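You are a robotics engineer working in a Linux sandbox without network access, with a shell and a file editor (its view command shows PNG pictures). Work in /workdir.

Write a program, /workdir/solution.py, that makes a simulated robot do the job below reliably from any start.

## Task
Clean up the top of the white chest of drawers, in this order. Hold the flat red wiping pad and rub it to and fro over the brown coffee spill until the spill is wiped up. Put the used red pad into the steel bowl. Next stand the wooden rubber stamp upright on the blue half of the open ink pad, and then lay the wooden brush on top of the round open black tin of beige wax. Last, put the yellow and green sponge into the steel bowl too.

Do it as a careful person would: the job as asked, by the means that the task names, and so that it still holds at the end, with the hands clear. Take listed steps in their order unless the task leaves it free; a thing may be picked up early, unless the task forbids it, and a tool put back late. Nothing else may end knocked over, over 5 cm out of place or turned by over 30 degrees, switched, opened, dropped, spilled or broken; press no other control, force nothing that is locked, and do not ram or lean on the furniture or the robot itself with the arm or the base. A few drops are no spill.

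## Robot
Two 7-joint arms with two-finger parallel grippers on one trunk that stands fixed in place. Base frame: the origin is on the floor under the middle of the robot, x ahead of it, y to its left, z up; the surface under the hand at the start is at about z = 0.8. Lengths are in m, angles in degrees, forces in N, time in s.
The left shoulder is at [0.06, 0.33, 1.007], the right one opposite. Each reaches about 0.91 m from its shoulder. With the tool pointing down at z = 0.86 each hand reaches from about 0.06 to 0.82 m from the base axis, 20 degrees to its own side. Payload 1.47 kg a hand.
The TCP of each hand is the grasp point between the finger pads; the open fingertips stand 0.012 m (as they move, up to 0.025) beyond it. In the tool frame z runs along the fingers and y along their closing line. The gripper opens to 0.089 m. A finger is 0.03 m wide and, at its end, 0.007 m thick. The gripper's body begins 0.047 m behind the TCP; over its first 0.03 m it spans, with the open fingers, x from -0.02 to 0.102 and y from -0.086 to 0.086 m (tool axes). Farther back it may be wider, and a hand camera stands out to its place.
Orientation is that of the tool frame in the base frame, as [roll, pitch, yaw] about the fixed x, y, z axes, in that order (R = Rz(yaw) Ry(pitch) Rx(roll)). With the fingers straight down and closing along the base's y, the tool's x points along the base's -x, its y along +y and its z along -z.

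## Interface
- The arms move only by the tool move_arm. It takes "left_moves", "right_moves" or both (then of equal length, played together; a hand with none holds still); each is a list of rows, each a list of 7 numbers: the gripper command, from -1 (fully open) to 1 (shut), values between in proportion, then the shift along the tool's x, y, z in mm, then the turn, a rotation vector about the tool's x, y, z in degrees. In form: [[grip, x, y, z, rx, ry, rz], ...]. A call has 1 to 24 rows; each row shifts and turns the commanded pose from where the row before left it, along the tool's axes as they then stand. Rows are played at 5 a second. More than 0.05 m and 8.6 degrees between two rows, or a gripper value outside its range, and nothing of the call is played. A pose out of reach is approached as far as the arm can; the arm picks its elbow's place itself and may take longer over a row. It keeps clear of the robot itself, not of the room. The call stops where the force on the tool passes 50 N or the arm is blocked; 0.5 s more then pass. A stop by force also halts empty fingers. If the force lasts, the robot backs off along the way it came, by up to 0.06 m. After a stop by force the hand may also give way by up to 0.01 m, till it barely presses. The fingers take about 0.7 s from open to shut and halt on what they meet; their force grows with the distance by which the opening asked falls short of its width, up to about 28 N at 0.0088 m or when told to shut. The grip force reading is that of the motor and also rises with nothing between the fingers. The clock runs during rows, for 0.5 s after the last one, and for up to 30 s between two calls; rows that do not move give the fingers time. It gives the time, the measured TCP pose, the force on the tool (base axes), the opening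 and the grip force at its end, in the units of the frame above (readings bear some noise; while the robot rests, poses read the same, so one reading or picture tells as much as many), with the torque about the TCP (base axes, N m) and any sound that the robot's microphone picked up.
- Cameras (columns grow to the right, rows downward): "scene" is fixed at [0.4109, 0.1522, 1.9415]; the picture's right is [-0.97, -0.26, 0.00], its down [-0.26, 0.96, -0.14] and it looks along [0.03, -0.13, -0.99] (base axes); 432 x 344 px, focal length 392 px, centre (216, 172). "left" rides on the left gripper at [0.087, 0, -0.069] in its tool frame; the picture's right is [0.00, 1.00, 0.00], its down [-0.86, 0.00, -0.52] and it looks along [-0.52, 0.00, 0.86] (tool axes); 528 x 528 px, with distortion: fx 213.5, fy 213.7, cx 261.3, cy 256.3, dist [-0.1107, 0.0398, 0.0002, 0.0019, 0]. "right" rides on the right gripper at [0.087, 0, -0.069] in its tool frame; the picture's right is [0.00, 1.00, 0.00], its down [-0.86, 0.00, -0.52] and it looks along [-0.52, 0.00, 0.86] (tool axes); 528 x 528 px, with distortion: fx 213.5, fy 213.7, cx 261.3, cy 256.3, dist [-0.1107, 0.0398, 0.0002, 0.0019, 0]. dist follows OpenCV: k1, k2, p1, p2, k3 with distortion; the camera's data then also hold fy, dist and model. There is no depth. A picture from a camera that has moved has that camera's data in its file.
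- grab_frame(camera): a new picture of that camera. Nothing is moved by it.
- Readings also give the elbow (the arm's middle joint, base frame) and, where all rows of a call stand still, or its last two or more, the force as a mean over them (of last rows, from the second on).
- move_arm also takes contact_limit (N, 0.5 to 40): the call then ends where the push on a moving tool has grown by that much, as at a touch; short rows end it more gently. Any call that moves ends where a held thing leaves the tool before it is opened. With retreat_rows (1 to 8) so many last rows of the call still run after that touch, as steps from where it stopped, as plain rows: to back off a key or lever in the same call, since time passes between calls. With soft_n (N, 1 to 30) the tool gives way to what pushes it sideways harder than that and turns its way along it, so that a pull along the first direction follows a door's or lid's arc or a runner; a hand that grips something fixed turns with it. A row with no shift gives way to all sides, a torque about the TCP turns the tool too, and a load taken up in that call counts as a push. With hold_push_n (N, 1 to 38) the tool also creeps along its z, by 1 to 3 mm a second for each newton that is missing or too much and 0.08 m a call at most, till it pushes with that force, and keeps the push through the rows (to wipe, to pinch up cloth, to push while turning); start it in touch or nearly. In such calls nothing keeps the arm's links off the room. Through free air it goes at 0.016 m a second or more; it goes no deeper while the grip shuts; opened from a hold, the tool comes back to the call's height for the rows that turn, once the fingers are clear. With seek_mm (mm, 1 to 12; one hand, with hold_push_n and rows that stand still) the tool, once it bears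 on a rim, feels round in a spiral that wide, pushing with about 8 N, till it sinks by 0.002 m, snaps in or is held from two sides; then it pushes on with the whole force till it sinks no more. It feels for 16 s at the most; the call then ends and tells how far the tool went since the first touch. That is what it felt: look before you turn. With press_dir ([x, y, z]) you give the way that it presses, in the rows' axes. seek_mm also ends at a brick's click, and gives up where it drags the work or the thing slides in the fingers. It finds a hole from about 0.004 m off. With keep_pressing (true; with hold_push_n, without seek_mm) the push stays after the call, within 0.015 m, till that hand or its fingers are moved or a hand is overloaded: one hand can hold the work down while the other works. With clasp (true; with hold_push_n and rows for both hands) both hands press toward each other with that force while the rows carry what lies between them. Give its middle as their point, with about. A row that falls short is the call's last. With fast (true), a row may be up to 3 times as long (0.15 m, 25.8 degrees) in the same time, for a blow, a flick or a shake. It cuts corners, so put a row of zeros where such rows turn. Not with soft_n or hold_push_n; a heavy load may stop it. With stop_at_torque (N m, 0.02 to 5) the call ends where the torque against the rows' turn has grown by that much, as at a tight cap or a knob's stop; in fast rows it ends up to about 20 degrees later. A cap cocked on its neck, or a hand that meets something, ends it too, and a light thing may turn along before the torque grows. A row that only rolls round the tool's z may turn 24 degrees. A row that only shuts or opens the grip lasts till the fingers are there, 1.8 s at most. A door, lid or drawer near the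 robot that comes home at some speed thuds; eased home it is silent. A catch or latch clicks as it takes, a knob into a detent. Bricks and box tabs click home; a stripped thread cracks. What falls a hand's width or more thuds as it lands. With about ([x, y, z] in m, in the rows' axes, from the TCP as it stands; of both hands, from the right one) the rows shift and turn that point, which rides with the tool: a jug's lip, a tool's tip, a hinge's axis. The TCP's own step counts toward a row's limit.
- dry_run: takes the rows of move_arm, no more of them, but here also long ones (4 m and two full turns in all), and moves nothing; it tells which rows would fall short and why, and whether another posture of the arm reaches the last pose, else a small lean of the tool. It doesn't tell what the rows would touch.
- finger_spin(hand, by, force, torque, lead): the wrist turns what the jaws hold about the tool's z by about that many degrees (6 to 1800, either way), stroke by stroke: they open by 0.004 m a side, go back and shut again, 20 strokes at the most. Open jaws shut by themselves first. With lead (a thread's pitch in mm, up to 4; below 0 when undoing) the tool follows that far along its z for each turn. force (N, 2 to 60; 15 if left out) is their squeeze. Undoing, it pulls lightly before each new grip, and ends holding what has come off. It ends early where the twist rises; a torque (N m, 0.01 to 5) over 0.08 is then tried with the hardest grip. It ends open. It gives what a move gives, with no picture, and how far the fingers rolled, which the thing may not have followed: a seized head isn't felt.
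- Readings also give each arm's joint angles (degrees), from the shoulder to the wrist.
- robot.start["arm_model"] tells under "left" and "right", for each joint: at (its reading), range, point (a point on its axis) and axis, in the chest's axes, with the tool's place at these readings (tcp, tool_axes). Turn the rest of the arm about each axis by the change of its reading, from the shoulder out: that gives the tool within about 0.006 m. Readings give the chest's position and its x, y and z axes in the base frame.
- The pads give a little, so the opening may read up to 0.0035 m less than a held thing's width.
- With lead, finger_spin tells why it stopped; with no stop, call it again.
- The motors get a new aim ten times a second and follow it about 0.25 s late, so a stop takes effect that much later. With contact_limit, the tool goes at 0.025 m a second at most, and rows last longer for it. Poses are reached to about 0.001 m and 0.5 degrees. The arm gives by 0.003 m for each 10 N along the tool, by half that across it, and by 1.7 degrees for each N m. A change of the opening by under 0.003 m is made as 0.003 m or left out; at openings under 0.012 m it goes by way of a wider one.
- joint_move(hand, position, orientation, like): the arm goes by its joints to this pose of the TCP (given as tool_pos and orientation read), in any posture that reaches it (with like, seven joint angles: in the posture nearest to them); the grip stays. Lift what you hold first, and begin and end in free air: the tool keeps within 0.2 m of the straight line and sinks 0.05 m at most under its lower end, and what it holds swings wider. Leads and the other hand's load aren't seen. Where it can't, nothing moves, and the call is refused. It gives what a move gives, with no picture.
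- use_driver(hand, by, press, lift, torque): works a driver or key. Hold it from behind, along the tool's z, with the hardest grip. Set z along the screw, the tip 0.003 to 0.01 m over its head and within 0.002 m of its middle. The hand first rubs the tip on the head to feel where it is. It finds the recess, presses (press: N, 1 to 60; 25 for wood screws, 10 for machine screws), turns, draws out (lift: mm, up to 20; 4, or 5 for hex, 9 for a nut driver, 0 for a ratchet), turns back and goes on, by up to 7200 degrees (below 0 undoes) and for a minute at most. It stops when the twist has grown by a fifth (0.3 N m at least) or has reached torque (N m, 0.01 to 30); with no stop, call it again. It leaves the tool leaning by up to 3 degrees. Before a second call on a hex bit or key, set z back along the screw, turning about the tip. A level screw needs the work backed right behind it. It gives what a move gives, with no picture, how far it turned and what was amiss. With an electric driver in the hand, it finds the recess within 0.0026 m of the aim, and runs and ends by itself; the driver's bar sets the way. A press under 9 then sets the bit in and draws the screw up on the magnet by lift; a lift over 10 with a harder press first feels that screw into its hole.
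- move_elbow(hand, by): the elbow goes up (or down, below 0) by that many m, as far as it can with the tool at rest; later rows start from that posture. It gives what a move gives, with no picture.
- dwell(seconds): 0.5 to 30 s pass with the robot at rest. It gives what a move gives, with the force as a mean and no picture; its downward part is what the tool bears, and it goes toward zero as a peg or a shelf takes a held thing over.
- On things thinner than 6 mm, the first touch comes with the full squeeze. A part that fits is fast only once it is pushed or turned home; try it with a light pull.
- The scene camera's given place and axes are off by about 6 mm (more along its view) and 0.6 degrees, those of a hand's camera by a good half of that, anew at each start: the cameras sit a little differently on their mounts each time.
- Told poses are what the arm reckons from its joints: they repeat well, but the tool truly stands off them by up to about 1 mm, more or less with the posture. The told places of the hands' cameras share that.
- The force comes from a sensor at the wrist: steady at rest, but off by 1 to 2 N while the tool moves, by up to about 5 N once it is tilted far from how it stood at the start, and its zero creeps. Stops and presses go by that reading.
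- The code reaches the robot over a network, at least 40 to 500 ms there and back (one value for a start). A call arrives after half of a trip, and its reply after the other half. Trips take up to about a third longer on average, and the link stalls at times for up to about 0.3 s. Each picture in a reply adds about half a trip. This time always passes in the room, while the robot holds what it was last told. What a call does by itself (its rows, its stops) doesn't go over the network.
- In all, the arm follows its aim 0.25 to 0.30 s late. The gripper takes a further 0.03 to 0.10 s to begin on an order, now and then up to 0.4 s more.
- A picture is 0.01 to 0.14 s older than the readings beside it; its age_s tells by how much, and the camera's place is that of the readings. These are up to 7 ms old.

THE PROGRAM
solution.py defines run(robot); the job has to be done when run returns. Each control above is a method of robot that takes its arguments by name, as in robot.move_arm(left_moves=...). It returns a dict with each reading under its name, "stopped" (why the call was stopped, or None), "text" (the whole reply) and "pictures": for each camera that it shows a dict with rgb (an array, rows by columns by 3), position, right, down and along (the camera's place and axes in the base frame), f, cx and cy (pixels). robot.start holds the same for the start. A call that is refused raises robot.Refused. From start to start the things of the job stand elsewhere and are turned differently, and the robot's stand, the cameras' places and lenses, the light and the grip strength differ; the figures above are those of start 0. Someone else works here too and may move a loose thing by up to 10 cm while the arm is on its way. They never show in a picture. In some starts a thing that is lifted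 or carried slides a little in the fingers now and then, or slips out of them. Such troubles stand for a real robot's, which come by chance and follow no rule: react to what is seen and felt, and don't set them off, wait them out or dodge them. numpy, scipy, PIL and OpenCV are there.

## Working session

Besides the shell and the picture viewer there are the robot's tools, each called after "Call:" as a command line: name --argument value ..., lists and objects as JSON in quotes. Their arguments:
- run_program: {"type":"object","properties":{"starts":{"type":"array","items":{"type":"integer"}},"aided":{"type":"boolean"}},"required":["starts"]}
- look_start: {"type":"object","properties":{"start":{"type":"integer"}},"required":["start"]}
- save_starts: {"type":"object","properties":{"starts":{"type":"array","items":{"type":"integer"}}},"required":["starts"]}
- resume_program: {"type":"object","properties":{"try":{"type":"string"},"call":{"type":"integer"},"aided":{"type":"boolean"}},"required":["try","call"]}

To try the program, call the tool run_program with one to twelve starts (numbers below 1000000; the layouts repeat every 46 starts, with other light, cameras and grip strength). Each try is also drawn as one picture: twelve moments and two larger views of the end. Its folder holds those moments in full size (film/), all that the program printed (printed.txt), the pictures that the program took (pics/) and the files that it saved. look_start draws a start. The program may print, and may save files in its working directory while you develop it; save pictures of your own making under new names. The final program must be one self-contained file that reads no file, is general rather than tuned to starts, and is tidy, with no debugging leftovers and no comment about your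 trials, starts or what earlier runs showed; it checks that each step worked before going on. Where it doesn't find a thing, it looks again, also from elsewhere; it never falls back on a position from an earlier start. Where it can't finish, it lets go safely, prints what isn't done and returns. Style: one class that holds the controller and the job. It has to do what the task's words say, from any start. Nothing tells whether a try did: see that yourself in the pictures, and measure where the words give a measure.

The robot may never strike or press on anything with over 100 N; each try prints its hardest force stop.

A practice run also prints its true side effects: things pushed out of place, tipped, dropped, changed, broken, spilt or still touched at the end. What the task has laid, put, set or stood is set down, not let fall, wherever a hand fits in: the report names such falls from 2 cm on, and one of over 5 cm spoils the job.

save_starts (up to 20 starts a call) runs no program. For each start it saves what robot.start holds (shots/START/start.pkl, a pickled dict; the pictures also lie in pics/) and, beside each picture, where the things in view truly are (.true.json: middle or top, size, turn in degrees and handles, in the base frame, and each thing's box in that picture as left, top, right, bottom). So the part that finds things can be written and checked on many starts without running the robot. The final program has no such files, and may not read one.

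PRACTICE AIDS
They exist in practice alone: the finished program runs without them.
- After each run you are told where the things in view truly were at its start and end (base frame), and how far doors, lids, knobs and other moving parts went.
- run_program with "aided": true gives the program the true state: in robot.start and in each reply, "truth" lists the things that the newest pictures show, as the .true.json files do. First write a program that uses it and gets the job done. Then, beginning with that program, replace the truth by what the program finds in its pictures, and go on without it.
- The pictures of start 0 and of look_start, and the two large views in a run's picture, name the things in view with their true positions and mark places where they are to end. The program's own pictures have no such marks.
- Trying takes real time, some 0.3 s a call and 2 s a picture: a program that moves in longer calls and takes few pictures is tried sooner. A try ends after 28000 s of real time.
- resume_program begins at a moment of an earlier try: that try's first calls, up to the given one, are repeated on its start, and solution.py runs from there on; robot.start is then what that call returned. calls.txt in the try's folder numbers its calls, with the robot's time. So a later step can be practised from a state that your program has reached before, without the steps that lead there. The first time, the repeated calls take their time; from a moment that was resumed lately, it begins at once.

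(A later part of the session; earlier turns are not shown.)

```bash
cd /workdir && wc -l src/* && cat src/a_geom.py
```

```text
  339 src/a_geom.py
  199 src/b_vision.py
  165 src/c_see.py
  205 src/d_move.py
  908 total
"""Clean up the top of the chest of drawers.

The spill is wiped up with the red pad, the pad goes into the bowl, the stamp onto the ink
pad, the brush onto the wax tin and the sponge into the bowl.

Things are found by fitting their outlines to colour masks of the hand cameras' pictures,
mapped onto the plane of the top. Grasps and ways are chosen with a model of the arms and of
the room. A pose is (x, y, z, yaw, tilt, roll): with all angles 0 the fingers point down and
the camera is on the far side; tilt leans the fingertips toward the camera's side.
"""
import math
from types import SimpleNamespace as Record

import cv2
import numpy as np
from scipy.spatial.transform import Rotation

TOP = 0.8  # height of the chest's top
DEPTH, WIDTH = 0.49, 1.04  # its size
WALL_GAP = 0.02  # from its back edge to the wall
SHELF_DEPTH, SHELF_HEIGHT = 0.30, 1.39  # the shelf on that wall
SIDES = {"left": 1, "right": -1}
OPEN = 0.0887  # widest gap of the fingers
UP = np.array([0.0, 0.0, 1.0])

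CELL = 0.002  # grid on the plane of the top that pictures are mapped onto
ORIGIN = np.array([0.10, -0.76])
GRID = np.stack(np.mgrid[:480, :800], -1) * CELL + ORIGIN


# ---------------------------------------------------------------- geometry

def frames(angles):
    """Tool axes for (yaw, tilt, roll)."""
    angles = np.asarray(angles, float)
    turn = Rotation.from_euler("ZYX", angles.reshape(-1, 3) * [1, -1, 1], degrees=True)
    return (turn.as_matrix() * [1, -1, -1]).reshape(angles.shape[:-1] + (3, 3))


def angles_of(axes):
    """(yaw, tilt, roll) for tool axes."""
    turn = Rotation.from_matrix(axes.reshape(-1, 3, 3) * [1, -1, -1])
    return (turn.as_euler("ZYX", degrees=True) * [1, -1, 1]).reshape(axes.shape[:-2] + (3,))


def spin(yaw):
    """Rotation about the vertical."""
    c, s = math.cos(math.radians(yaw)), math.sin(math.radians(yaw))
    return np.array([[c, -s, 0], [s, c, 0], [0, 0, 1.0]])


def heading(yaw):
    """Level unit vectors in these directions."""
    yaw = np.radians(yaw)
    return np.stack([np.cos(yaw), np.sin(yaw), np.zeros_like(yaw)], -1)


def bearing(vector):
    return np.degrees(np.arctan2(vector[..., 1], vector[..., 0]))


def wrap(angle, period=360):
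    return (angle + period / 2) % period - period / 2


def norm(vector):
    return np.linalg.norm(vector, axis=-1)


def combinations(*choices):
    """One array for each list of choices, together running through all combinations."""
    return [grid.ravel() for grid in np.meshgrid(*choices, indexing="ij")]


def shifted(pose, shift):
    return pose + np.concatenate([shift, np.zeros_like(shift)], -1)


def lifted(pose, rise):
    """The pose backed off by this height, between straight up and along the fingers."""
    back = heading(pose[..., 3]) * np.tan(np.radians(pose[..., 4:5].clip(0) / 2))
    return shifted(pose, (UP - back) * np.asarray(rise)[..., None])


def mirrored(pose, hand):
    """A pose of the left hand, for either hand."""
    return pose * [1, SIDES[hand], 1, SIDES[hand], 1, SIDES[hand]]


def between(a, b, steps):
    """Evenly spaced poses after a, up to b."""
    part = np.linspace(0, 1, steps + 1)[1:, None]
    return a[..., None, :] + (b - a)[..., None, :] * part


def carried(poses, points):
    """Points given in the tool frame, at these poses."""
    return points @ np.swapaxes(frames(poses[..., 3:]), -1, -2) + poses[..., None, :3]


# ---------------------------------------------------------------- the things

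def block(length, width, low, high, y=0.0):
    return np.stack(combinations([-length / 2, length / 2], [y - width / 2, y + width / 2], [low, high]), -1)


def lathe(*rings):
    """Corners of a round body, from its (radius, height) profile."""
    return np.concatenate([heading(np.arange(0, 360, 20.0)) * r + UP * z for r, z in rings])


# Convex parts; the origin is under the middle of a thing and x runs along it.
SHAPES = {
    "pad": [block(0.15, 0.10, 0, 0.009)],
    "stamp": [block(0.062, 0.032, 0, 0.02), lathe((0.008, 0.02), (0.008, 0.04)),
              lathe((0.008, 0.038), (0.016, 0.06), (0.014, 0.07), (0.006, 0.078))],
    "brush": [block(0.12, 0.036, 0, 0.036)],
    "sponge": [block(0.09, 0.06, 0, 0.032)],
    "ink pad": [block(0.11, 0.072, 0, 0.014), block(0.11, 0.072, 0, 0.007, y=0.073)],
    "tin": [lathe((0.038, 0), (0.038, 0.018))],
    "bowl": [lathe((0.068, 0), (0.113, 0.096))],
    "bottle": [lathe((0.04, 0), (0.04, 0.15)), lathe((0.055, 0.15), (0.055, 0.225))],
    "timer": [lathe((0.033, 0), (0.033, 0.062))],
    "jug": [lathe((0.048, 0), (0.064, 0.145))],
}
FELT = block(0.10, 0.062, 0.010, 0.014)
WAX = lathe((0.0355, 0.016))
KNOB = 0.061  # height of the middle of the stamp's knob
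RIM_RADIUS, RIM_HEIGHT = 0.107, 0.095

# Hue, saturation and value ranges, with the white of the top as value 1.
COLOURS = {
    "red": [((-14, 12), (0.40, 1), (0.12, 2))],
    "blue": [((212, 250), (0.40, 1), (0.2, 2))],
    "beige": [((34, 48), (0.27, 0.58), (0.72, 2))],
    "wood": [((19, 36), (0.27, 0.66), (0.25, 2))],
    "bristle": [((33, 58), (0.11, 0.50), (0.07, 0.82))],
    "green": [((95, 160), (0.20, 1), (0.15, 1))],
    "sponge": [((95, 160), (0.20, 1), (0.15, 1)), ((43, 95), (0.42, 1), (0.2, 2))],
    "brown": [((14, 36), (0.45, 1), (0.25, 1.2))],
    "stained": [((14, 42), (0.16, 1), (0.25, 1.5))],
}


def resting(colour, parts, axis=(0, 0, 0), lift=0.0, period=180, doubt=0.0):
    """One way for a thing to rest: how it is tipped, and which parts show which colour."""
    tip = Rotation.from_rotvec(axis, degrees=True).as_matrix()
    return Record(colour=colour, parts=parts, tip=tip, lift=lift, period=period, doubt=doubt)


RESTS = {
    "pad": [resting("red", SHAPES["pad"])],
    "ink pad": [resting("blue", [FELT])],
    "tin": [resting("beige", [WAX], period=0)],
    "brush": [resting("bristle", SHAPES["brush"])],
    "stamp": [resting("wood", SHAPES["stamp"]),
              resting("wood", SHAPES["stamp"], (90, 0, 0), 0.016, 360, 0.03),
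              resting("wood", SHAPES["stamp"], (0, 90, 0), 0.031, 360, 0.06),
              resting("wood", SHAPES["stamp"], (0, 110, 0), 0.036, 360, 0.06)],
    "sponge": [resting("green", [block(0.088, 0.058, 0.025, 0.032)]),
               resting("sponge", SHAPES["sponge"], doubt=0.3),
               resting("sponge", SHAPES["sponge"], (90, 0, 0), 0.03, doubt=0.35)],
    "bottle": [resting("green", [lathe((0.03, 0), (0.032, 0.1), (0.014, 0.16))], period=0)],
    "timer": [resting("red", [lathe((0.029, 0.04), (0.027, 0.056))], period=0)],
    "jug": [resting("glass", [lathe((0.045, 0), (0.058, 0.145))], period=0)],
}


# The gap to open to round a thing, the gap to ask for, and the gaps that tell it is held.
GRIPS = {
    "pad": Record(open=OPEN, shut=0.0, held=(0.003, 0.03)),
    "stamp": Record(open=0.064, shut=0.0, held=(0.022, 0.038)),
    "brush": Record(open=0.068, shut=0.0, held=(0.028, 0.046)),
    "sponge": Record(open=OPEN, shut=0.042, held=(0.03, 0.06)),
}

# The pad is held by a fold at one end; its other half is a flap beside the fingers. Along
# the closing line from the TCP toward the flap: what lies on the top, and what wipes.
PAD_SPAN, PAD_HALF = (-0.03, 0.08), 0.053
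WIPE_SPAN, WIPE_HALF = (0.004, 0.064), 0.044
PAD_HANG = 0.105  # how far the flap hangs below the TCP
WIPE_HEIGHT = 0.03  # of the TCP over the top while it wipes


def placed(thing, parts=None):
    """The corners of a thing's parts in the base frame."""
    return [part @ thing.axes.T + thing.at for part in parts or SHAPES[thing.name]]


def prism(corners):
    """An upright box or cylinder round these corners."""
    flat = corners[:, :2].astype(np.float32)
    middle, size, yaw = cv2.minAreaRect(flat)
    centre, radius = cv2.minEnclosingCircle(flat)
    box = Record(at=np.array(middle), yaw=yaw, half=np.array(size) / 2, radius=0.0,
                 bottom=corners[:, 2].min(), top=corners[:, 2].max())
    if math.pi * radius ** 2 < size[0] * size[1]:
        box.at, box.half, box.radius = np.array(centre), np.zeros(2), radius
    return box


def beside(box, points):
    """Level distance of points from a prism; below 0 inside it."""
    local = np.abs((points[..., :2] - box.at) @ spin(box.yaw)[:2, :2]) - box.half
    u, v = local[..., 0], local[..., 1]
    return np.hypot(u.clip(0), v.clip(0)) + np.maximum(u, v).clip(None, 0) - box.radius


# ---------------------------------------------------------------- the arms

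def arm_model(start, hand):
    given = start["arm_model"][hand]
    chest = np.array(start["chest position"])
    axis = np.array(given["axis"]) / norm(np.array(given["axis"]))[:, None]
    return Record(zero=np.radians(given["at"]), limits=np.radians(given["range"]), axis=axis,
                  cross=np.array([np.cross(np.eye(3), a) for a in axis]),
                  point=np.array(given["point"]) + chest, tcp=np.array(given["tcp"]) + chest,
                  tool=np.array(given["tool_axes"]).T, shoulder=np.array(given["point"][0]) + chest)


def forward(arm, joints):
    """TCP, tool axes, and a point and the axis of each joint, for rows of joint angles."""
    turn = (joints - arm.zero)[..., None, None]
    steps = np.eye(3) + np.sin(turn) * arm.cross + (1 - np.cos(turn)) * (arm.cross @ arm.cross)
    axes, shift = np.broadcast_to(np.eye(3), (len(joints), 3, 3)), 0.0
    points, lines = np.empty((2, len(joints), 7, 3))
    for i in range(7):
        points[:, i], lines[:, i] = axes @ arm.point[i] + shift, axes @ arm.axis[i]
        axes = axes @ steps[:, i]
        shift = points[:, i] - axes @ arm.point[i]
    return axes @ arm.tcp + shift, axes @ arm.tool, points, lines


def inverse(arm, joints, poses, rounds, ease=0.0):
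    """Damped least squares toward the poses; ease untwists the arm as far as they allow."""
    wanted = frames(poses[:, 3:])
    for _ in range(rounds):
        tcp, axes, points, lines = forward(arm, joints)
        turn = Rotation.from_matrix(wanted @ axes.transpose(0, 2, 1)).as_rotvec()
        error = np.c_[poses[:, :3] - tcp, 0.3 * turn]
        miss = norm(error)
        error *= np.minimum(1, 0.1 / (miss + 1e-9))[:, None]
        slope = np.concatenate([np.cross(lines, tcp[:, None] - points), 0.3 * lines], 2)
        free = -ease * joints * [0, 0, 1, 0, 0.5, 0, 0]
        error -= (free[:, None] @ slope)[:, 0]
        gain = np.linalg.solve(slope.transpose(0, 2, 1) @ slope + 1e-4 * np.eye(6), error[..., None])
        joints = (joints + free + (slope @ gain)[..., 0]).clip(*arm.limits.T)
    return joints, miss


def easy_posture(arm, pose):
    """The posture with the elbow up and the wrist untwisted that reaches a pose."""
    sense, out = arm.axis[0, 2], bearing(pose[:3] - arm.shoulder)
    joints = np.radians([[sense * out, 10, 0, 100, 0, 80, -sense * wrap(pose[3] - out)]])
    joints, _ = inverse(arm, joints, pose[None], 40, ease=0.2)
    return inverse(arm, joints, pose[None], 5)[0][0]


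def follow(arm, joints, ways):
    """The postures that the arm takes along each way, and whether it keeps up with the way."""
    joints = np.tile(joints, (len(ways), 1))
    postures, sound = [], np.ones(len(ways), bool)
    for poses in ways.transpose(1, 0, 2):
        after, miss = inverse(arm, joints, poses, 3)
        sound &= (miss < 0.002) & (np.abs(after - joints).max(1) < 0.6)
        joints = after
        postures.append(joints)
    slack = np.minimum(joints - arm.limits[:, 0], arm.limits[:, 1] - joints).min(1)
    return np.stack(postures, 1), sound & (slack > 0.1)


def stretch(arm, poses):
    """The least distance from shoulder to wrist that these poses need; the arm has 0.648 m."""
    along = frames(poses[..., 3:])[..., 2]
    span = poses[..., :3] - 0.247 * along - arm.shoulder
    axial = (span * along).sum(-1)
    return np.hypot(np.sqrt(norm(span) ** 2 - axial ** 2) - 0.076, axial)


def finger_reach(gap):
    """How far the fingertips stand beyond the TCP; they swing forward as they close."""
    return math.sqrt(0.055 ** 2 - (gap / 2 - 0.0088) ** 2) - 0.030


def rod(a, b, radius):
    """Balls (x, y, z, radius) in a row."""
    count = 1 + math.ceil(norm(np.subtract(b, a)) / max(1.5 * radius, 0.011))
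    return np.c_[np.linspace(a, b, count), np.full(count, radius)]


def packed(corners, radius):
    """Balls that fill the box round these corners."""
    low, high = corners.min(0), corners.max(0)
    inset = np.minimum(radius, (high - low) / 2)
    rows = [np.linspace(a, b, 1 + math.ceil((b - a) / (2.2 * radius))) for a, b in zip(low + inset, high - inset)]
    return np.stack(combinations(*rows, [1.25 * radius]), -1)


def hand_balls(gap):
    """The gripper with its camera and the wrist, as balls in the tool frame."""
    inner, tip = gap / 2, finger_reach(gap)
    knuckle = 0.042 + 0.75 * inner
    half = [rod((x, inner + 0.004, tip - 0.004), (x, inner + 0.009, tip - 0.048), 0.004) for x in (-0.011, 0, 0.011)]
    for x in (-0.008, 0.008):
        half += [rod((x, inner + 0.012, tip - 0.054), (x, knuckle, tip - 0.068), 0.01),
                 rod((x, knuckle - 0.012, tip - 0.08), (x, 0.045, -0.085), 0.01),
                 rod((2 * x, 0.006, -0.051), (2 * x, 0.044, -0.051), 0.008)]
    half = np.concatenate(half)
    return np.concatenate([
        half, half * [1, -1, 1, 1],
        rod((0, -0.026, -0.074), (0, 0.026, -0.074), 0.028), rod((0, -0.018, -0.11), (0, 0.018, -0.11), 0.037),
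        rod((0, 0, -0.16), (0, 0, -0.25), 0.05), rod((-0.043, 0, -0.087), (-0.043, 0, -0.105), 0.018),
        rod((0.094, 0, -0.064), (0.094, 0, -0.086), 0.019), rod((0.045, 0, -0.117), (0.075, 0, -0.103), 0.01)])


CAMERA = np.array([0.087, 0, -0.069])
HAND_BULK = np.array([[0, 0, -0.04, 0.09], [0.08, 0, -0.08, 0.045], [0, 0, -0.14, 0.06], [0, 0, -0.23, 0.06]])
LINK_RADII = np.array([0.07] * 4 + [0.06] * 5 + [0.07] * 2 + [0.05])


def arm_balls(arm, joints, tool_balls):
    """Centres and radii of balls that cover the arm and its tool, for rows of joint angles."""
    tcp, axes, points, lines = forward(arm, joints)
    shoulder, elbow, wrist, forearm = points[:, 0], points[:, 3], points[:, 4], lines[:, 4]
    crook = wrist + forearm * ((elbow - wrist) * forearm).sum(1, keepdims=True)
    links = [between(shoulder, elbow, 4), between(crook, wrist, 7), between(wrist, tcp - 0.247 * axes[..., 2], 2)[:, :1]]
    tool = tool_balls[:, :3] @ axes.transpose(0, 2, 1) + tcp[:, None]
    return np.concatenate(links + [tool], 1), np.r_[LINK_RADII, tool_balls[:, 3]]


def unhidden(eye, points, centres, radii):
    """Which points the eye sees past these balls."""
    toward, rays = centres - eye, points - eye
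    far = norm(toward)
    apart = (far > radii + 0.015) & (centres[:, 2] + radii > points[..., 2].min())
    cones = np.sqrt(1 - (radii[apart] / far[apart]) ** 2)
    cosines = (rays / norm(rays)[..., None]).astype(np.float32) @ (toward[apart] / far[apart, None]).T.astype(np.float32)
    return (cosines < cones).all(-1)
```

```bash
cd /workdir && cat src/b_vision.py
```

```text
# ---------------------------------------------------------------- pictures

def pixels(picture, points):
    """Where points appear in a picture; far outside it if they are behind the camera."""
    offset = points - picture["position"]
    depth = offset @ picture["along"]
    x, y = (offset @ picture[axis] / np.maximum(depth, 1e-3) for axis in ("right", "down"))
    k1, k2, p1, p2, k3 = picture.get("dist", np.zeros(5))
    square = np.minimum(x * x + y * y, 100)
    gain = 1 + square * (k1 + square * (k2 + square * k3))
    u = picture["cx"] + picture["f"] * (x * gain + 2 * p1 * x * y + p2 * (square + 2 * x * x))
    v = picture["cy"] + picture.get("fy", picture["f"]) * (y * gain + p1 * (square + 2 * y * y) + 2 * p2 * x * y)
    return np.where(depth > 1e-3, u, -1e4), v


def in_frame(picture, u, v):
    rows, columns = picture["rgb"].shape[:2]
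    return (u > 1) & (u < columns - 2) & (v > 1) & (v < rows - 2)


def on_top(flat, height=0.0):
    return np.concatenate([flat, np.full_like(flat[..., :1], TOP + height)], -1)


def grown(mask, distance):
    """The mask widened by a distance, or narrowed by one below 0."""
    size = 2 * round(abs(distance) / CELL) + 1
    disc = cv2.getStructuringElement(cv2.MORPH_ELLIPSE, (size, size))
    return (cv2.dilate if distance > 0 else cv2.erode)(mask.astype(np.uint8), disc) > 0


def make_view(picture, centres, radii, top):
    """A picture mapped onto the grid and balanced so that the top is white.

    The balls are what of the robot may hide the top; top marks the cells that belong to it.
    """
    eye = np.array(picture["position"])
    u, v = pixels(picture, on_top(GRID))
    rgb = cv2.GaussianBlur(picture["rgb"].astype(np.float32), (0, 0), 0.7)
    rgb = cv2.remap(rgb, u.astype(np.float32), v.astype(np.float32), cv2.INTER_LINEAR)
    clear = unhidden(eye, on_top(GRID[2::4, 2::4]), centres, radii + 0.003)
    seen = in_frame(picture, u, v) & clear.repeat(4, 0).repeat(4, 1)
    sample = rgb[::3, ::3][(seen & top)[::3, ::3]]
    if len(sample) < 300:
        sample = picture["rgb"][::4, ::4].reshape(-1, 3).astype(np.float32)
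    light = sample.sum(1) + 1
    bright = sample[light >= np.percentile(light, 40)]
    rgb /= np.median(bright, 0) + 1e-3
    hue, saturation, value = cv2.split(cv2.cvtColor(rgb, cv2.COLOR_RGB2HSV))
    return Record(eye=eye, rgb=rgb, seen=seen, hsv=(wrap(hue - 120) + 120, saturation, value), masks={})


def coloured(view, colour):
    """The cells of a view that show a colour; clear glass is only a faint lack of red."""
    if colour not in view.masks:
        if colour == "glass":
            red, green, _ = cv2.split(cv2.GaussianBlur(view.rgb, (0, 0), 2))
            mask = (green > 1.009 * red) & (green < 1.09 * red) & (green > 0.55)
        else:
            mask = np.any([np.all([(a >= low) & (a <= high) for a, (low, high) in zip(view.hsv, ranges)], 0)
                           for ranges in COLOURS[colour]], 0)
        view.masks[colour] = mask & view.seen
    return view.masks[colour]


def cast(view, points):
    """The grid cells in front of which points appear in a view, as (row, column)."""
    scale = (view.eye[2] - TOP) / np.maximum(view.eye[2] - points[..., 2:], 0.02)
    return (view.eye[:2] + (points[..., :2] - view.eye[:2]) * scale - ORIGIN) / CELL


def outline(view, parts, window=(slice(0, GRID.shape[0]), slice(0, GRID.shape[1]))):
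    """The cells of a window that convex parts cover in a view."""
    rows, columns = window
    mask = np.zeros((rows.stop - rows.start, columns.stop - columns.start), np.uint8)
    for part in parts:
        corners = (cast(view, part) - (rows.start, columns.start))[:, ::-1]
        cv2.fillConvexPoly(mask, cv2.convexHull((corners * 16).astype(np.int32)), 1, shift=4)
    return mask


def window_round(cells, margin):
    low = (cells.min(0) - margin / CELL).clip(0, np.subtract(GRID.shape[:2], 1)).astype(int)
    high = (cells.max(0) + margin / CELL).clip(low + 1, GRID.shape[:2]).astype(int)
    return slice(low[0], high[0]), slice(low[1], high[1])


def posed(name, rest, x, y, yaw, floor):
    return Record(name=name, rest=rest, yaw=yaw, floor=floor, axes=spin(yaw) @ rest.tip,
                  at=np.array([x, y, TOP + floor + rest.lift]))


def fit(name, rest, views, evidence, middle, floor):
    """The pose near a middle whose outline best matches the evidence (+1 for, -1 against).

    Its quality is the share of the outline that has the colour, less that of a band round it.
    """
    corners = np.concatenate(rest.parts) @ rest.tip.T
    centre = (corners.min(0) + corners.max(0)) / 2
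    radius = norm((corners - centre)[:, :2]).max()
    bounds = block(2 * radius, 2 * radius, 0, corners[:, 2].max() + rest.lift) + on_top(middle, floor)
    windows = [window_round(cast(view, bounds), 0.04) for view in views]
    weights = [(view.eye[2] - TOP) ** -2 for view in views]

    def thing_at(guess):
        return posed(name, rest, *(guess[:2] - (spin(guess[2]) @ centre)[:2]), guess[2], floor)

    def masks(guess):
        parts = placed(thing_at(guess), rest.parts)
        return [outline(view, parts, window) for view, window in zip(views, windows)]

    def total(found, maps):
        return sum(w * float((m * e[window]).sum()) for w, m, e, window in zip(weights, found, maps, windows))

    def score(guess):
        return total(masks(guess), evidence)

    best = max((np.r_[middle, yaw] for yaw in range(0, max(rest.period, 1), 20)), key=score)
    high = score(best)
    for size in (8, 4, 2, 1, 0.5):
        steps = np.diag([0.001, 0.001, 1.5])[:3 if rest.period else 2] * size
        for _ in range(6):
            value, guess = max(((score(g), g) for g in best + np.r_[steps, -steps]), key=lambda pair: pair[0])
            if value <= high:
                break
            high, best = value, guess
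    inside = masks(best)
    band = [grown(mask, 0.014) & ~grown(mask, 0.005) for mask in inside]
    hits, known = [e > 0 for e in evidence], [e != 0 for e in evidence]
    thing = thing_at(best)
    thing.shown = max(float((m * k[w]).sum()) / max(m.sum(), 1) for m, k, w in zip(inside, known, windows))
    thing.quality = (total(inside, hits) / (total(inside, known) + 1) - rest.doubt
                     - 1.5 * total(band, hits) / (total(band, known) + 1))
    return thing


def blobs(mask, least):
    """The connected patches of a mask with at least this area, the largest first."""
    count, labels, stats, _ = cv2.connectedComponentsWithStats(mask.astype(np.uint8))
    order = 1 + np.argsort(-stats[1:count, cv2.CC_STAT_AREA])
    return [labels == i for i in order if stats[i, cv2.CC_STAT_AREA] * CELL ** 2 >= least]


def slopes(view):
    """The change of log brightness along x and y, 0 where the view sees nothing."""
    level = cv2.GaussianBlur(np.log(view.rgb.mean(2) + 0.05), (0, 0), 0.8)
    sound = grown(view.seen, -0.006)
    return [change * sound for change in np.gradient(level)], sound


def find_top(views):
    """The x of the front edge and the y of the right edge of the chest's top.

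    They are where two straight edges lie the size of the top apart, with plain white between.
    """
    edges = []
    for axis, size, across in ((0, DEPTH, (-0.3, 0.4)), (1, WIDTH, (0.36, 0.7))):
        line, other = GRID[:, 0, 0] if axis == 0 else GRID[0, :, 1], GRID[..., 1 - axis]
        edge, white, known = np.zeros((3, len(line)))
        for view in views:
            change, sound = slopes(view)
            usable = sound & (other > across[0]) & (other < across[1])
            edge += np.abs((change[axis].clip(-0.04, 0.04) * usable).sum(1 - axis))
            white += (usable & (view.hsv[1] < 0.07) & (np.abs(view.hsv[2] - 1) < 0.2)).sum(1 - axis)
            known += usable.sum(1 - axis)
        span = round(size / CELL)
        plain = np.convolve(white / (known + 1), np.ones(span) / span, "valid")[:-1]
        edges.append(float(line[np.argmax(np.sqrt(edge[:-span] * edge[span:]) * plain ** 4)]))
    return edges


def find_rim(views, allowed):
    """The middle of the bowl, from the ring of edges that its rim shows, and the match."""
    reach = round(0.125 / CELL)
    x, y = np.mgrid[-reach:reach + 1, -reach:reach + 1] * CELL
    ring = np.exp(-((np.hypot(x, y) - RIM_RADIUS) / 0.006) ** 2)
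    ring /= ring.sum()
    twice = 2 * np.arctan2(y, x)
    match, known = np.zeros((2,) + GRID.shape[:2], np.float32)
    for view in views:
        (dx, dy), sound = slopes(view)
        square = dx * dx + dy * dy + 0.025 ** 2
        cells = cast(view, on_top(GRID, RIM_HEIGHT)).astype(np.float32)
        layers = np.stack([(dx * dx - dy * dy) / square, 2 * dx * dy / square, sound], -1).astype(np.float32)
        layers = cv2.split(cv2.remap(layers, cells[..., 1], cells[..., 0], cv2.INTER_LINEAR))
        for layer, kernel in zip(layers, (np.cos(twice), np.sin(twice))):
            match += cv2.filter2D(layer, -1, ring * kernel, borderType=cv2.BORDER_CONSTANT)
        known += cv2.filter2D(layers[2], -1, ring, borderType=cv2.BORDER_CONSTANT)
    quality = match / (known + 0.3) * allowed
    best = np.unravel_index(np.argmax(quality), quality.shape)
    return GRID[best], float(quality[best])


def lid_brightness(ink_pad, views):
    """How bright the views are where this pose of the ink pad puts its black lid."""
    values = [view.hsv[2][(outline(view, placed(ink_pad)[1:]) > 0) & view.seen] for view in views]
    return np.concatenate(values + [np.full(50, 0.6)]).mean()
```

```bash
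cd /workdir && cat src/c_see.py src/d_move.py
```

```text
# ---------------------------------------------------------------- the job

LOOSE = ("bowl", "pad", "stamp", "brush", "sponge", "ink pad", "tin")
STANDING = ("bottle", "timer", "jug")
PARK = np.array([0.40, 0.33, 1.16, 0, 32, -12])  # of the left hand; its camera overlooks the top
LOOKOUTS = np.array([[0.33, 0.20, 1.14, 0, 25, -5], [0.50, 0.22, 1.08, 0, 35, -5]])
TRIES = 8


class Cleaner:
    """The controller and the job. A step that goes wrong raises RuntimeError and is tried again."""

    def __init__(self, robot):
        self.robot = robot
        self.now = robot.start
        self.arms = {hand: arm_model(robot.start, hand) for hand in SIDES}
        self.grip = {hand: -1.0 for hand in SIDES}
        self.held = {hand: None for hand in SIDES}
        self.things = {}
        self.views = []
        self.in_bowl = set()
        self.spill = None
        self.top = (np.abs(GRID[..., 0] - 0.55) < 0.2) & (np.abs(GRID[..., 1]) < 0.35)
        self.front = self.right = None

    # ------------------------------------------------------------ readings

    def joints(self, hand):
        return np.radians(self.now[f"{hand}_joint angles"])

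    def gap(self, hand):
        return self.now[f"{hand}_finger_gap"]

    def pose(self, hand):
        axes = Rotation.from_euler("xyz", self.now[f"{hand}_orientation"], degrees=True).as_matrix()
        return np.r_[self.now[f"{hand}_tool_pos"], angles_of(axes)]

    def tool_balls(self, hand):
        balls = hand_balls(self.gap(hand))
        return np.r_[balls, self.held[hand].balls] if self.held[hand] else balls

    def holds(self, hand, name):
        low, high = GRIPS[name].held
        return low < self.gap(hand) < high and self.now[f"{hand}_grasp_force"] > 2

    # ------------------------------------------------------------ seeing

    def view_of(self, picture):
        balls = [arm_balls(self.arms[hand], self.joints(hand)[None], self.tool_balls(hand)) for hand in SIDES]
        return make_view(picture, np.concatenate([centres[0] for centres, _ in balls]),
                         np.concatenate([radii for _, radii in balls]), self.top)

    def look(self, *cameras):
        return [self.view_of(self.robot.grab_frame(camera=camera)["pictures"][camera]) for camera in cameras]

    def inset(self, points):
        """How far points lie inside the edges of the top."""
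        x, y = points[..., 0] - self.front, points[..., 1] - self.right
        return np.minimum(np.minimum(x, DEPTH - x), np.minimum(y, WIDTH - y))

    def covered(self, view, names):
        """The cells that these things hide in a view."""
        return outline(view, [part for name in names if name in self.things for part in placed(self.things[name])]) > 0

    def floor_under(self, name, spot):
        """The height of what a thing at this spot rests on."""
        floor = 0.0
        if name in ("stamp", "brush", "sponge"):
            for support in {"ink pad", "tin"} & self.things.keys():
                box = prism(placed(self.things[support])[0])
                if beside(box, spot) < 0:
                    floor = box.top - TOP
        return floor

    def find(self, name, views):
        """The best match for a thing in these views, or None."""
        if name == "bowl":
            middle, quality = find_rim(views, self.inset(GRID) > 0.04)
            bowl = posed(name, resting(None, SHAPES[name]), *middle, 0.0, 0.0)
            bowl.quality = quality
            return bowl if quality > 0.25 else None
        zone = self.inset(GRID) > (0.01 if name == "jug" else -0.15)
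        zones = [zone & view.seen & ~grown(self.covered(view, ["bowl"]), 0.006) for view in views]
        fronts = [self.covered(view, {"stamp", "brush", "sponge", *STANDING} - {name}) for view in views]
        found = []
        for rest in RESTS[name]:
            if any(thing.quality > 0.85 - rest.doubt for thing in found):
                break
            evidence, middles = [], []
            height = (np.concatenate(rest.parts) @ rest.tip.T)[:, 2].mean() + rest.lift
            for view, zone, front in zip(views, zones, fronts):
                mask = coloured(view, rest.colour) & zone
                evidence.append(mask.astype(np.int8) - (zone & ~mask & ~front))
                for blob in blobs(grown(grown(grown(mask, 0.002), -0.006), 0.004), 0.0004)[:4]:
                    middle = GRID[blob].mean(0)
                    middle += (view.eye[:2] - middle) * height / (view.eye[2] - TOP)
                    if self.inset(middle) > -0.01 and all(norm(middle - other) > 0.02 for other in middles):
                        middles.append(middle)
            for middle in middles:
                thing = fit(name, rest, views, evidence, middle, self.floor_under(name, middle))
                if thing.shown > 0.3 and thing.quality + rest.doubt > 0.5:
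                    found.append(thing)
        thing = max(found, key=lambda match: match.quality, default=None)
        if thing and name == "ink pad":
            sides = [posed(name, thing.rest, *thing.at[:2], thing.yaw + turn, 0.0) for turn in (0, 180)]
            best = min(sides, key=lambda side: lid_brightness(side, views))
            thing.yaw, thing.axes = best.yaw, best.axes
        return thing

    def update(self, views, names=LOOSE):
        """Take over the places of those things that the views show, and return their names."""
        shown = set()
        for name in names:
            if name not in self.in_bowl and not any(load and load.name == name for load in self.held.values()):
                thing = self.find(name, views)
                if thing:
                    self.things[name] = thing
                    shown.add(name)
        return shown

    def shows_in_bowl(self, name, views):
        """Whether the colour of the pad or the sponge fills a good part of the bowl's mouth."""
        mouth = [lathe((0.095, RIM_HEIGHT)) + self.things["bowl"].at]
        colour = "red" if name == "pad" else "sponge"
        shares = [(coloured(view, colour) & inside).sum() / inside.sum()
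                  for view in views for inside in [outline(view, mouth) > 0] if inside.any()]
        return max(shares, default=0) > 0.04

    def stain(self, views, colour):
        """The cells that have a colour in most views that see them, and those that any view sees."""
        wet, known = np.zeros((2,) + GRID.shape[:2], np.int8)
        for view in views:
            bare = view.seen & self.top & ~grown(self.covered(view, self.things), 0.004)
            wet += bare & coloured(view, colour)
            known += bare
        return 2 * wet > known, known > 0

    def survey(self, *needed):
        """Look over the top with both hands parked; seek from elsewhere what doesn't show."""
        for hand in SIDES:
            self.park(hand)
        self.views = self.look(*SIDES)
        missing = self.account(self.views, needed)
        for lookout in LOOKOUTS:
            for hand in SIDES:
                if missing:
                    self.travel(hand, mirrored(lookout, hand))
                    self.views += self.look(hand)
                    self.park(hand)
                    missing &= self.account(self.views[-1:], missing) & self.account(self.views, missing)
        if missing:
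            missing = self.account(self.look("scene"), missing)
        if missing:
            raise RuntimeError("can't find the " + " or the ".join(sorted(missing)))

    def account(self, views, needed):
        """Update what is known from these views, and return which needed things they don't show."""
        shown = self.update(views)
        for name in {"pad", "sponge"} - shown - self.in_bowl:
            if "bowl" in shown and self.shows_in_bowl(name, views):
                self.in_bowl.add(name)
                self.things.pop(name, None)
        return set(needed) - shown - self.in_bowl

    # ------------------------------------------------------------ room to move

    def room(self, centres, radii, steep=1.0, skip=None):
        """The least distance of balls from the furniture and the things.

        Heights are known far better than places, so they may count steep times over.
        """
        x, y, z = np.moveaxis(centres, -1, 0)
        wall = self.front + DEPTH + WALL_GAP
        room = np.minimum(np.minimum(wall - x, self.right + WIDTH + 0.02 - y),
                          np.maximum(wall - SHELF_DEPTH - x, SHELF_HEIGHT - z)) - radii
        room = np.minimum(room, steep * (z - radii - TOP))
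        for name, thing in self.things.items():
            for box in map(prism, placed(thing)) if name != skip else ():
                aside = beside(box, centres)
                if name == "bowl":
                    aside = 0.9 * np.abs(aside + 0.006 + 0.45 * (box.top - z).clip(0)) - 0.006
                apart = np.maximum(np.maximum(aside, box.bottom - z) - radii, steep * (z - radii - box.top))
                room = np.minimum(room, apart)
        return room.min(-1)

    def arm_room(self, hand, postures, balls, steep=1.0, skip=None):
        """The room of the whole arm in these postures, also from the other arm."""
        centres, radii = arm_balls(self.arms[hand], postures.reshape(-1, 7), balls)
        centres = centres.astype(np.float32)
        other = "left" if hand == "right" else "right"
        theirs, sizes = arm_balls(self.arms[other], self.joints(other)[None], HAND_BULK)
        squares = (centres ** 2).sum(-1)[..., None] + (theirs[0] ** 2).sum(-1) - 2 * centres @ theirs[0].T
        apart = ((np.sqrt(squares.clip(0)) - sizes).min(-1) - radii).min(-1)
        return np.minimum(apart, self.room(centres, radii, steep, skip)).reshape(postures.shape[:-1])

    def crowding(self, poses, balls, rises=(0, 0.025, 0.06, 0.1), skip=None):
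        """A cost for the lack of room round a tool that comes down to these poses."""
        rooms = [self.room(carried(lifted(poses, rise), balls[:, :3]), balls[:, 3], 6, skip) for rise in rises]
        room = np.min(rooms, 0)
        return np.where(room < 0.005, np.inf, 3 * (1 - room / 0.024).clip(0) ** 2)

    def strain(self, hand, poses):
        """A cost for poses at the end of the arm's reach or of its wrist's turn."""
        arm = self.arms[hand]
        reach = stretch(arm, poses)
        twist = np.abs(wrap(poses[..., 3] - bearing(poses[..., :3] - arm.shoulder)))
        cost = 12 * (reach - 0.59).clip(0) + 0.4 * (twist / 180) ** 2
        return np.where((reach > 0.638) | (twist > 160), np.inf, cost)

    def route(self, hand, joints, start, goal, balls, loaded):
        """The best of a sheaf of ways up, across and down: its corners and last posture, or None."""
        arm = self.arms[hand]
        turn = wrap(goal[3] - start[3])
        turns = [turn, turn - math.copysign(360, turn)] if abs(turn) > 45 else [turn]
        rise, pull, turn = combinations([-1, 0, 0.025, 0.05, 0.08, 0.12, 0.17, 0.24], [0, 0.08], turns)
        first, last = np.tile(start, (len(rise), 1)), np.tile(goal, (len(rise), 1))
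        last[:, 3] = start[3] + turn
        corners = []
        for end in (first, last):
            corner = lifted(end, (max(start[2], goal[2]) + rise - end[:, 2]).clip(0))
            inward = (arm.shoulder - corner[:, :3]) * [1, 1, 0]
            corners.append(shifted(corner, inward * (pull * (1 - 0.4 / norm(inward)).clip(0) / 0.3)[:, None]))
        up, over = corners
        ways = np.concatenate([first[:, None], between(first, up, 5), between(up, over, 26), between(over, last, 5)], 1)
        postures, sound = follow(arm, joints, ways)
        room = np.zeros(ways.shape[:2])
        if sound.any():
            room[sound] = self.arm_room(hand, postures[sound], balls)
        least = np.minimum(room[:, [0, -1]].min(1) - 0.002, 0.012)
        tight = (1 - room / (0.028 if loaded else 0.05)).clip(0) ** 2
        cost = (norm(np.diff(ways[..., :3], axis=1)).sum(1) + 0.001 * np.abs(turn) + 3 * loaded * rise.clip(0)
                + 2 * tight.max(1) + 4 * tight.mean(1) + 0.5 * np.abs(postures[:, -1] - easy_posture(arm, goal)).max(1))
        cost[~sound | (room.min(1) < least)] = np.inf
        best = np.argmin(cost)
        if np.isinf(cost[best]):
            return None
        return Record(corners=[up[best], (up[best] + over[best]) / 2, over[best], last[best]], joints=postures[best, -1])

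    def glide(self, hand, joints, way, balls, skip=None):
        """The last posture along a short way close to things, or None if the arm can't go it."""
        poses = np.concatenate([between(a, b, 5) for a, b in zip(way, way[1:])])
        postures, sound = follow(self.arms[hand], joints, poses[None])
        if sound[0] and self.arm_room(hand, postures, balls, 6, skip).min() > 0.003:
            return postures[0, -1]
        return None

    # ------------------------------------------------------------ moving

    def play(self, hand, rows, **options):
        """Play rows of (shift, turn) with the hand's grip; return why they stopped, or None."""
        stopped = None
        for first in range(0, len(rows), 24):
            moves = [[self.grip[hand], *map(float, row)] for row in rows[first:first + 24]]
            self.now = self.robot.move_arm(**{f"{hand}_moves": moves}, **options)
            stopped = self.now["stopped"]
            load = self.held[hand]
            if load and not self.holds(hand, load.name):
                self.held[hand] = None
                raise RuntimeError(f"the {load.name} slipped out of the fingers")
            if stopped:
                break
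        return stopped

    def rows(self, hand, way, step):
        """Rows that lead through these poses, with a pause where the way bends."""
        rows, here, course = [], self.pose(hand), np.zeros(3)
        for goal in way:
            goal = np.r_[goal[:3], here[3] + wrap(goal[3] - here[3]), goal[4:]]
            shift, turn = goal[:3] - here[:3], np.abs(goal[3:] - here[3:]).sum()
            if rows and norm(shift) < 0.001 and turn < 0.5:
                continue
            if norm(course) > 0.005 and shift @ course < 0.9 * norm(shift) * norm(course):
                rows.append(np.zeros(6))
            poses = np.r_[[here], between(here, goal, math.ceil(max(norm(shift) / step, turn / 8, 1)))]
            axes = frames(poses[:, 3:])
            shifts = (np.diff(poses[:, :3], axis=0)[:, None] @ axes[:-1])[:, 0]
            turns = Rotation.from_matrix(axes[:-1].transpose(0, 2, 1) @ axes[1:]).as_rotvec(degrees=True)
            rows += list(np.c_[1000 * shifts, turns])
            here, course = goal, shift
        return rows

    def move(self, hand, *way, step=0.03):
        """Go through free air, and make sure that the hand gets there."""
        stopped = self.play(hand, self.rows(hand, way, step))
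        error = self.pose(hand) - way[-1]
        if stopped or norm(error[:3]) > 0.008 or np.abs(wrap(error[3:])).max() > 4:
            raise RuntimeError(f"the {hand} hand didn't get where it should: {stopped or 'out of reach'}")

    def feel(self, hand, goal, force=2.5):
        """Creep toward a pose, and tell whether something was in the way."""
        for _ in range(4):
            before = self.pose(hand)
            if not self.play(hand, self.rows(hand, [goal], 0.005), contact_limit=force):
                return False
            if norm(self.pose(hand)[:3] - before[:3]) < 0.003:
                break
        return True

    def set_gap(self, hand, gap):
        self.grip[hand] = 1 - 2 * gap / OPEN
        self.play(hand, [np.zeros(6)])

    def swing(self, hand, pose):
        """Go to a pose by the joints, into the arm's easiest posture."""
        orientation = Rotation.from_matrix(frames(pose[3:])).as_euler("xyz", degrees=True)
        self.now = self.robot.joint_move(hand=hand, position=pose[:3].tolist(), orientation=orientation.tolist(),
                                         like=np.degrees(easy_posture(self.arms[hand], pose)).tolist())

    def untwist(self, hand):
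        """Bring the arm into its easiest posture where the hand is, if there is room for that."""
        joints, pose = self.joints(hand), self.pose(hand)
        easy = easy_posture(self.arms[hand], pose)
        if np.abs(easy - joints).max() > 0.3:
            if self.arm_room(hand, between(joints, easy, 12), self.tool_balls(hand)).min() > 0.04:
                self.swing(hand, pose)

    def travel(self, hand, goal):
        """Go to a pose by a way that clears everything."""
        loaded = self.held[hand] is not None
        for retry in (False, True):
            route = self.route(hand, self.joints(hand), self.pose(hand), goal, self.tool_balls(hand), loaded)
            if route:
                return self.move(hand, *route.corners, step=0.028 if loaded else 0.045)
            if not retry:
                self.move(hand, self.stage(hand, self.pose(hand)))
                self.untwist(hand)
        raise RuntimeError(f"no clear way for the {hand} hand")

    def stage(self, hand, pose):
        """A pose well over this one and within easy reach."""
        pose = lifted(pose, max(TOP + 0.2 - pose[2], 0))
        inward = (self.arms[hand].shoulder - pose[:3]) * [1, 1, 0]
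        return shifted(pose, inward * max(1 - 0.58 / norm(inward), 0) / 2)

    def approach(self, hand, hover, gap):
        """Bring the empty hand to a pose, in an easy posture and with the fingers set."""
        self.grip[hand] = 1 - 2 * gap / OPEN
        if norm(self.pose(hand)[:3] - hover[:3]) > 0.03 or abs(wrap(self.pose(hand)[3] - hover[3])) > 30:
            self.travel(hand, self.stage(hand, hover))
            self.untwist(hand)
        self.travel(hand, hover)

    def park(self, hand):
        park = mirrored(PARK, hand)
        if norm(self.pose(hand)[:3] - park[:3]) > 0.01:
            self.travel(hand, park)
            self.untwist(hand)

    def sight(self, hand, near, name):
        """Look at a thing past what the hand holds, from the best pose round a given one."""
        side, rise = combinations([-90, 90, 180, -135, 135], [0.03, 0.07])
        poses = shifted(lifted(np.tile(near, (len(side), 1)), rise), 0.07 * heading(near[3] + side))
        balls, thing = self.tool_balls(hand), self.things[name]
        marks = lathe((RIM_RADIUS, RIM_HEIGHT)) if name == "bowl" else packed(thing.rest.parts[0], 0.005)[:, :3]
        marks = marks @ thing.axes.T + thing.at
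        centres, eyes = carried(poses, balls[:, :3]), carried(poses, CAMERA[None])[:, 0]
        shown = [unhidden(eye, marks, near_eye, balls[:, 3] + 0.003).mean() for eye, near_eye in zip(eyes, centres)]
        cost = (self.strain(hand, poses) + 2 * rise - 3 * np.array(shown) + 2 * norm(poses[:, :3] - self.pose(hand)[:3])
                + np.where(self.room(centres, balls[:, 3]) < 0.022, np.inf, 0))
        for i in np.argsort(cost)[:min(3, np.isfinite(cost).sum())]:
            route = self.route(hand, self.joints(hand), self.pose(hand), poses[i], balls, True)
            if route and self.route(hand, route.joints, poses[i], near, balls, True):
                self.move(hand, *route.corners, step=0.028)
                break
        views = self.look(hand)
        if name not in self.update(views, [name]) and name not in self.update(views + self.look(*SIDES), [name]):
            if name not in self.update(self.look("scene"), [name]):
                raise RuntimeError(f"can't see the {name}")
```

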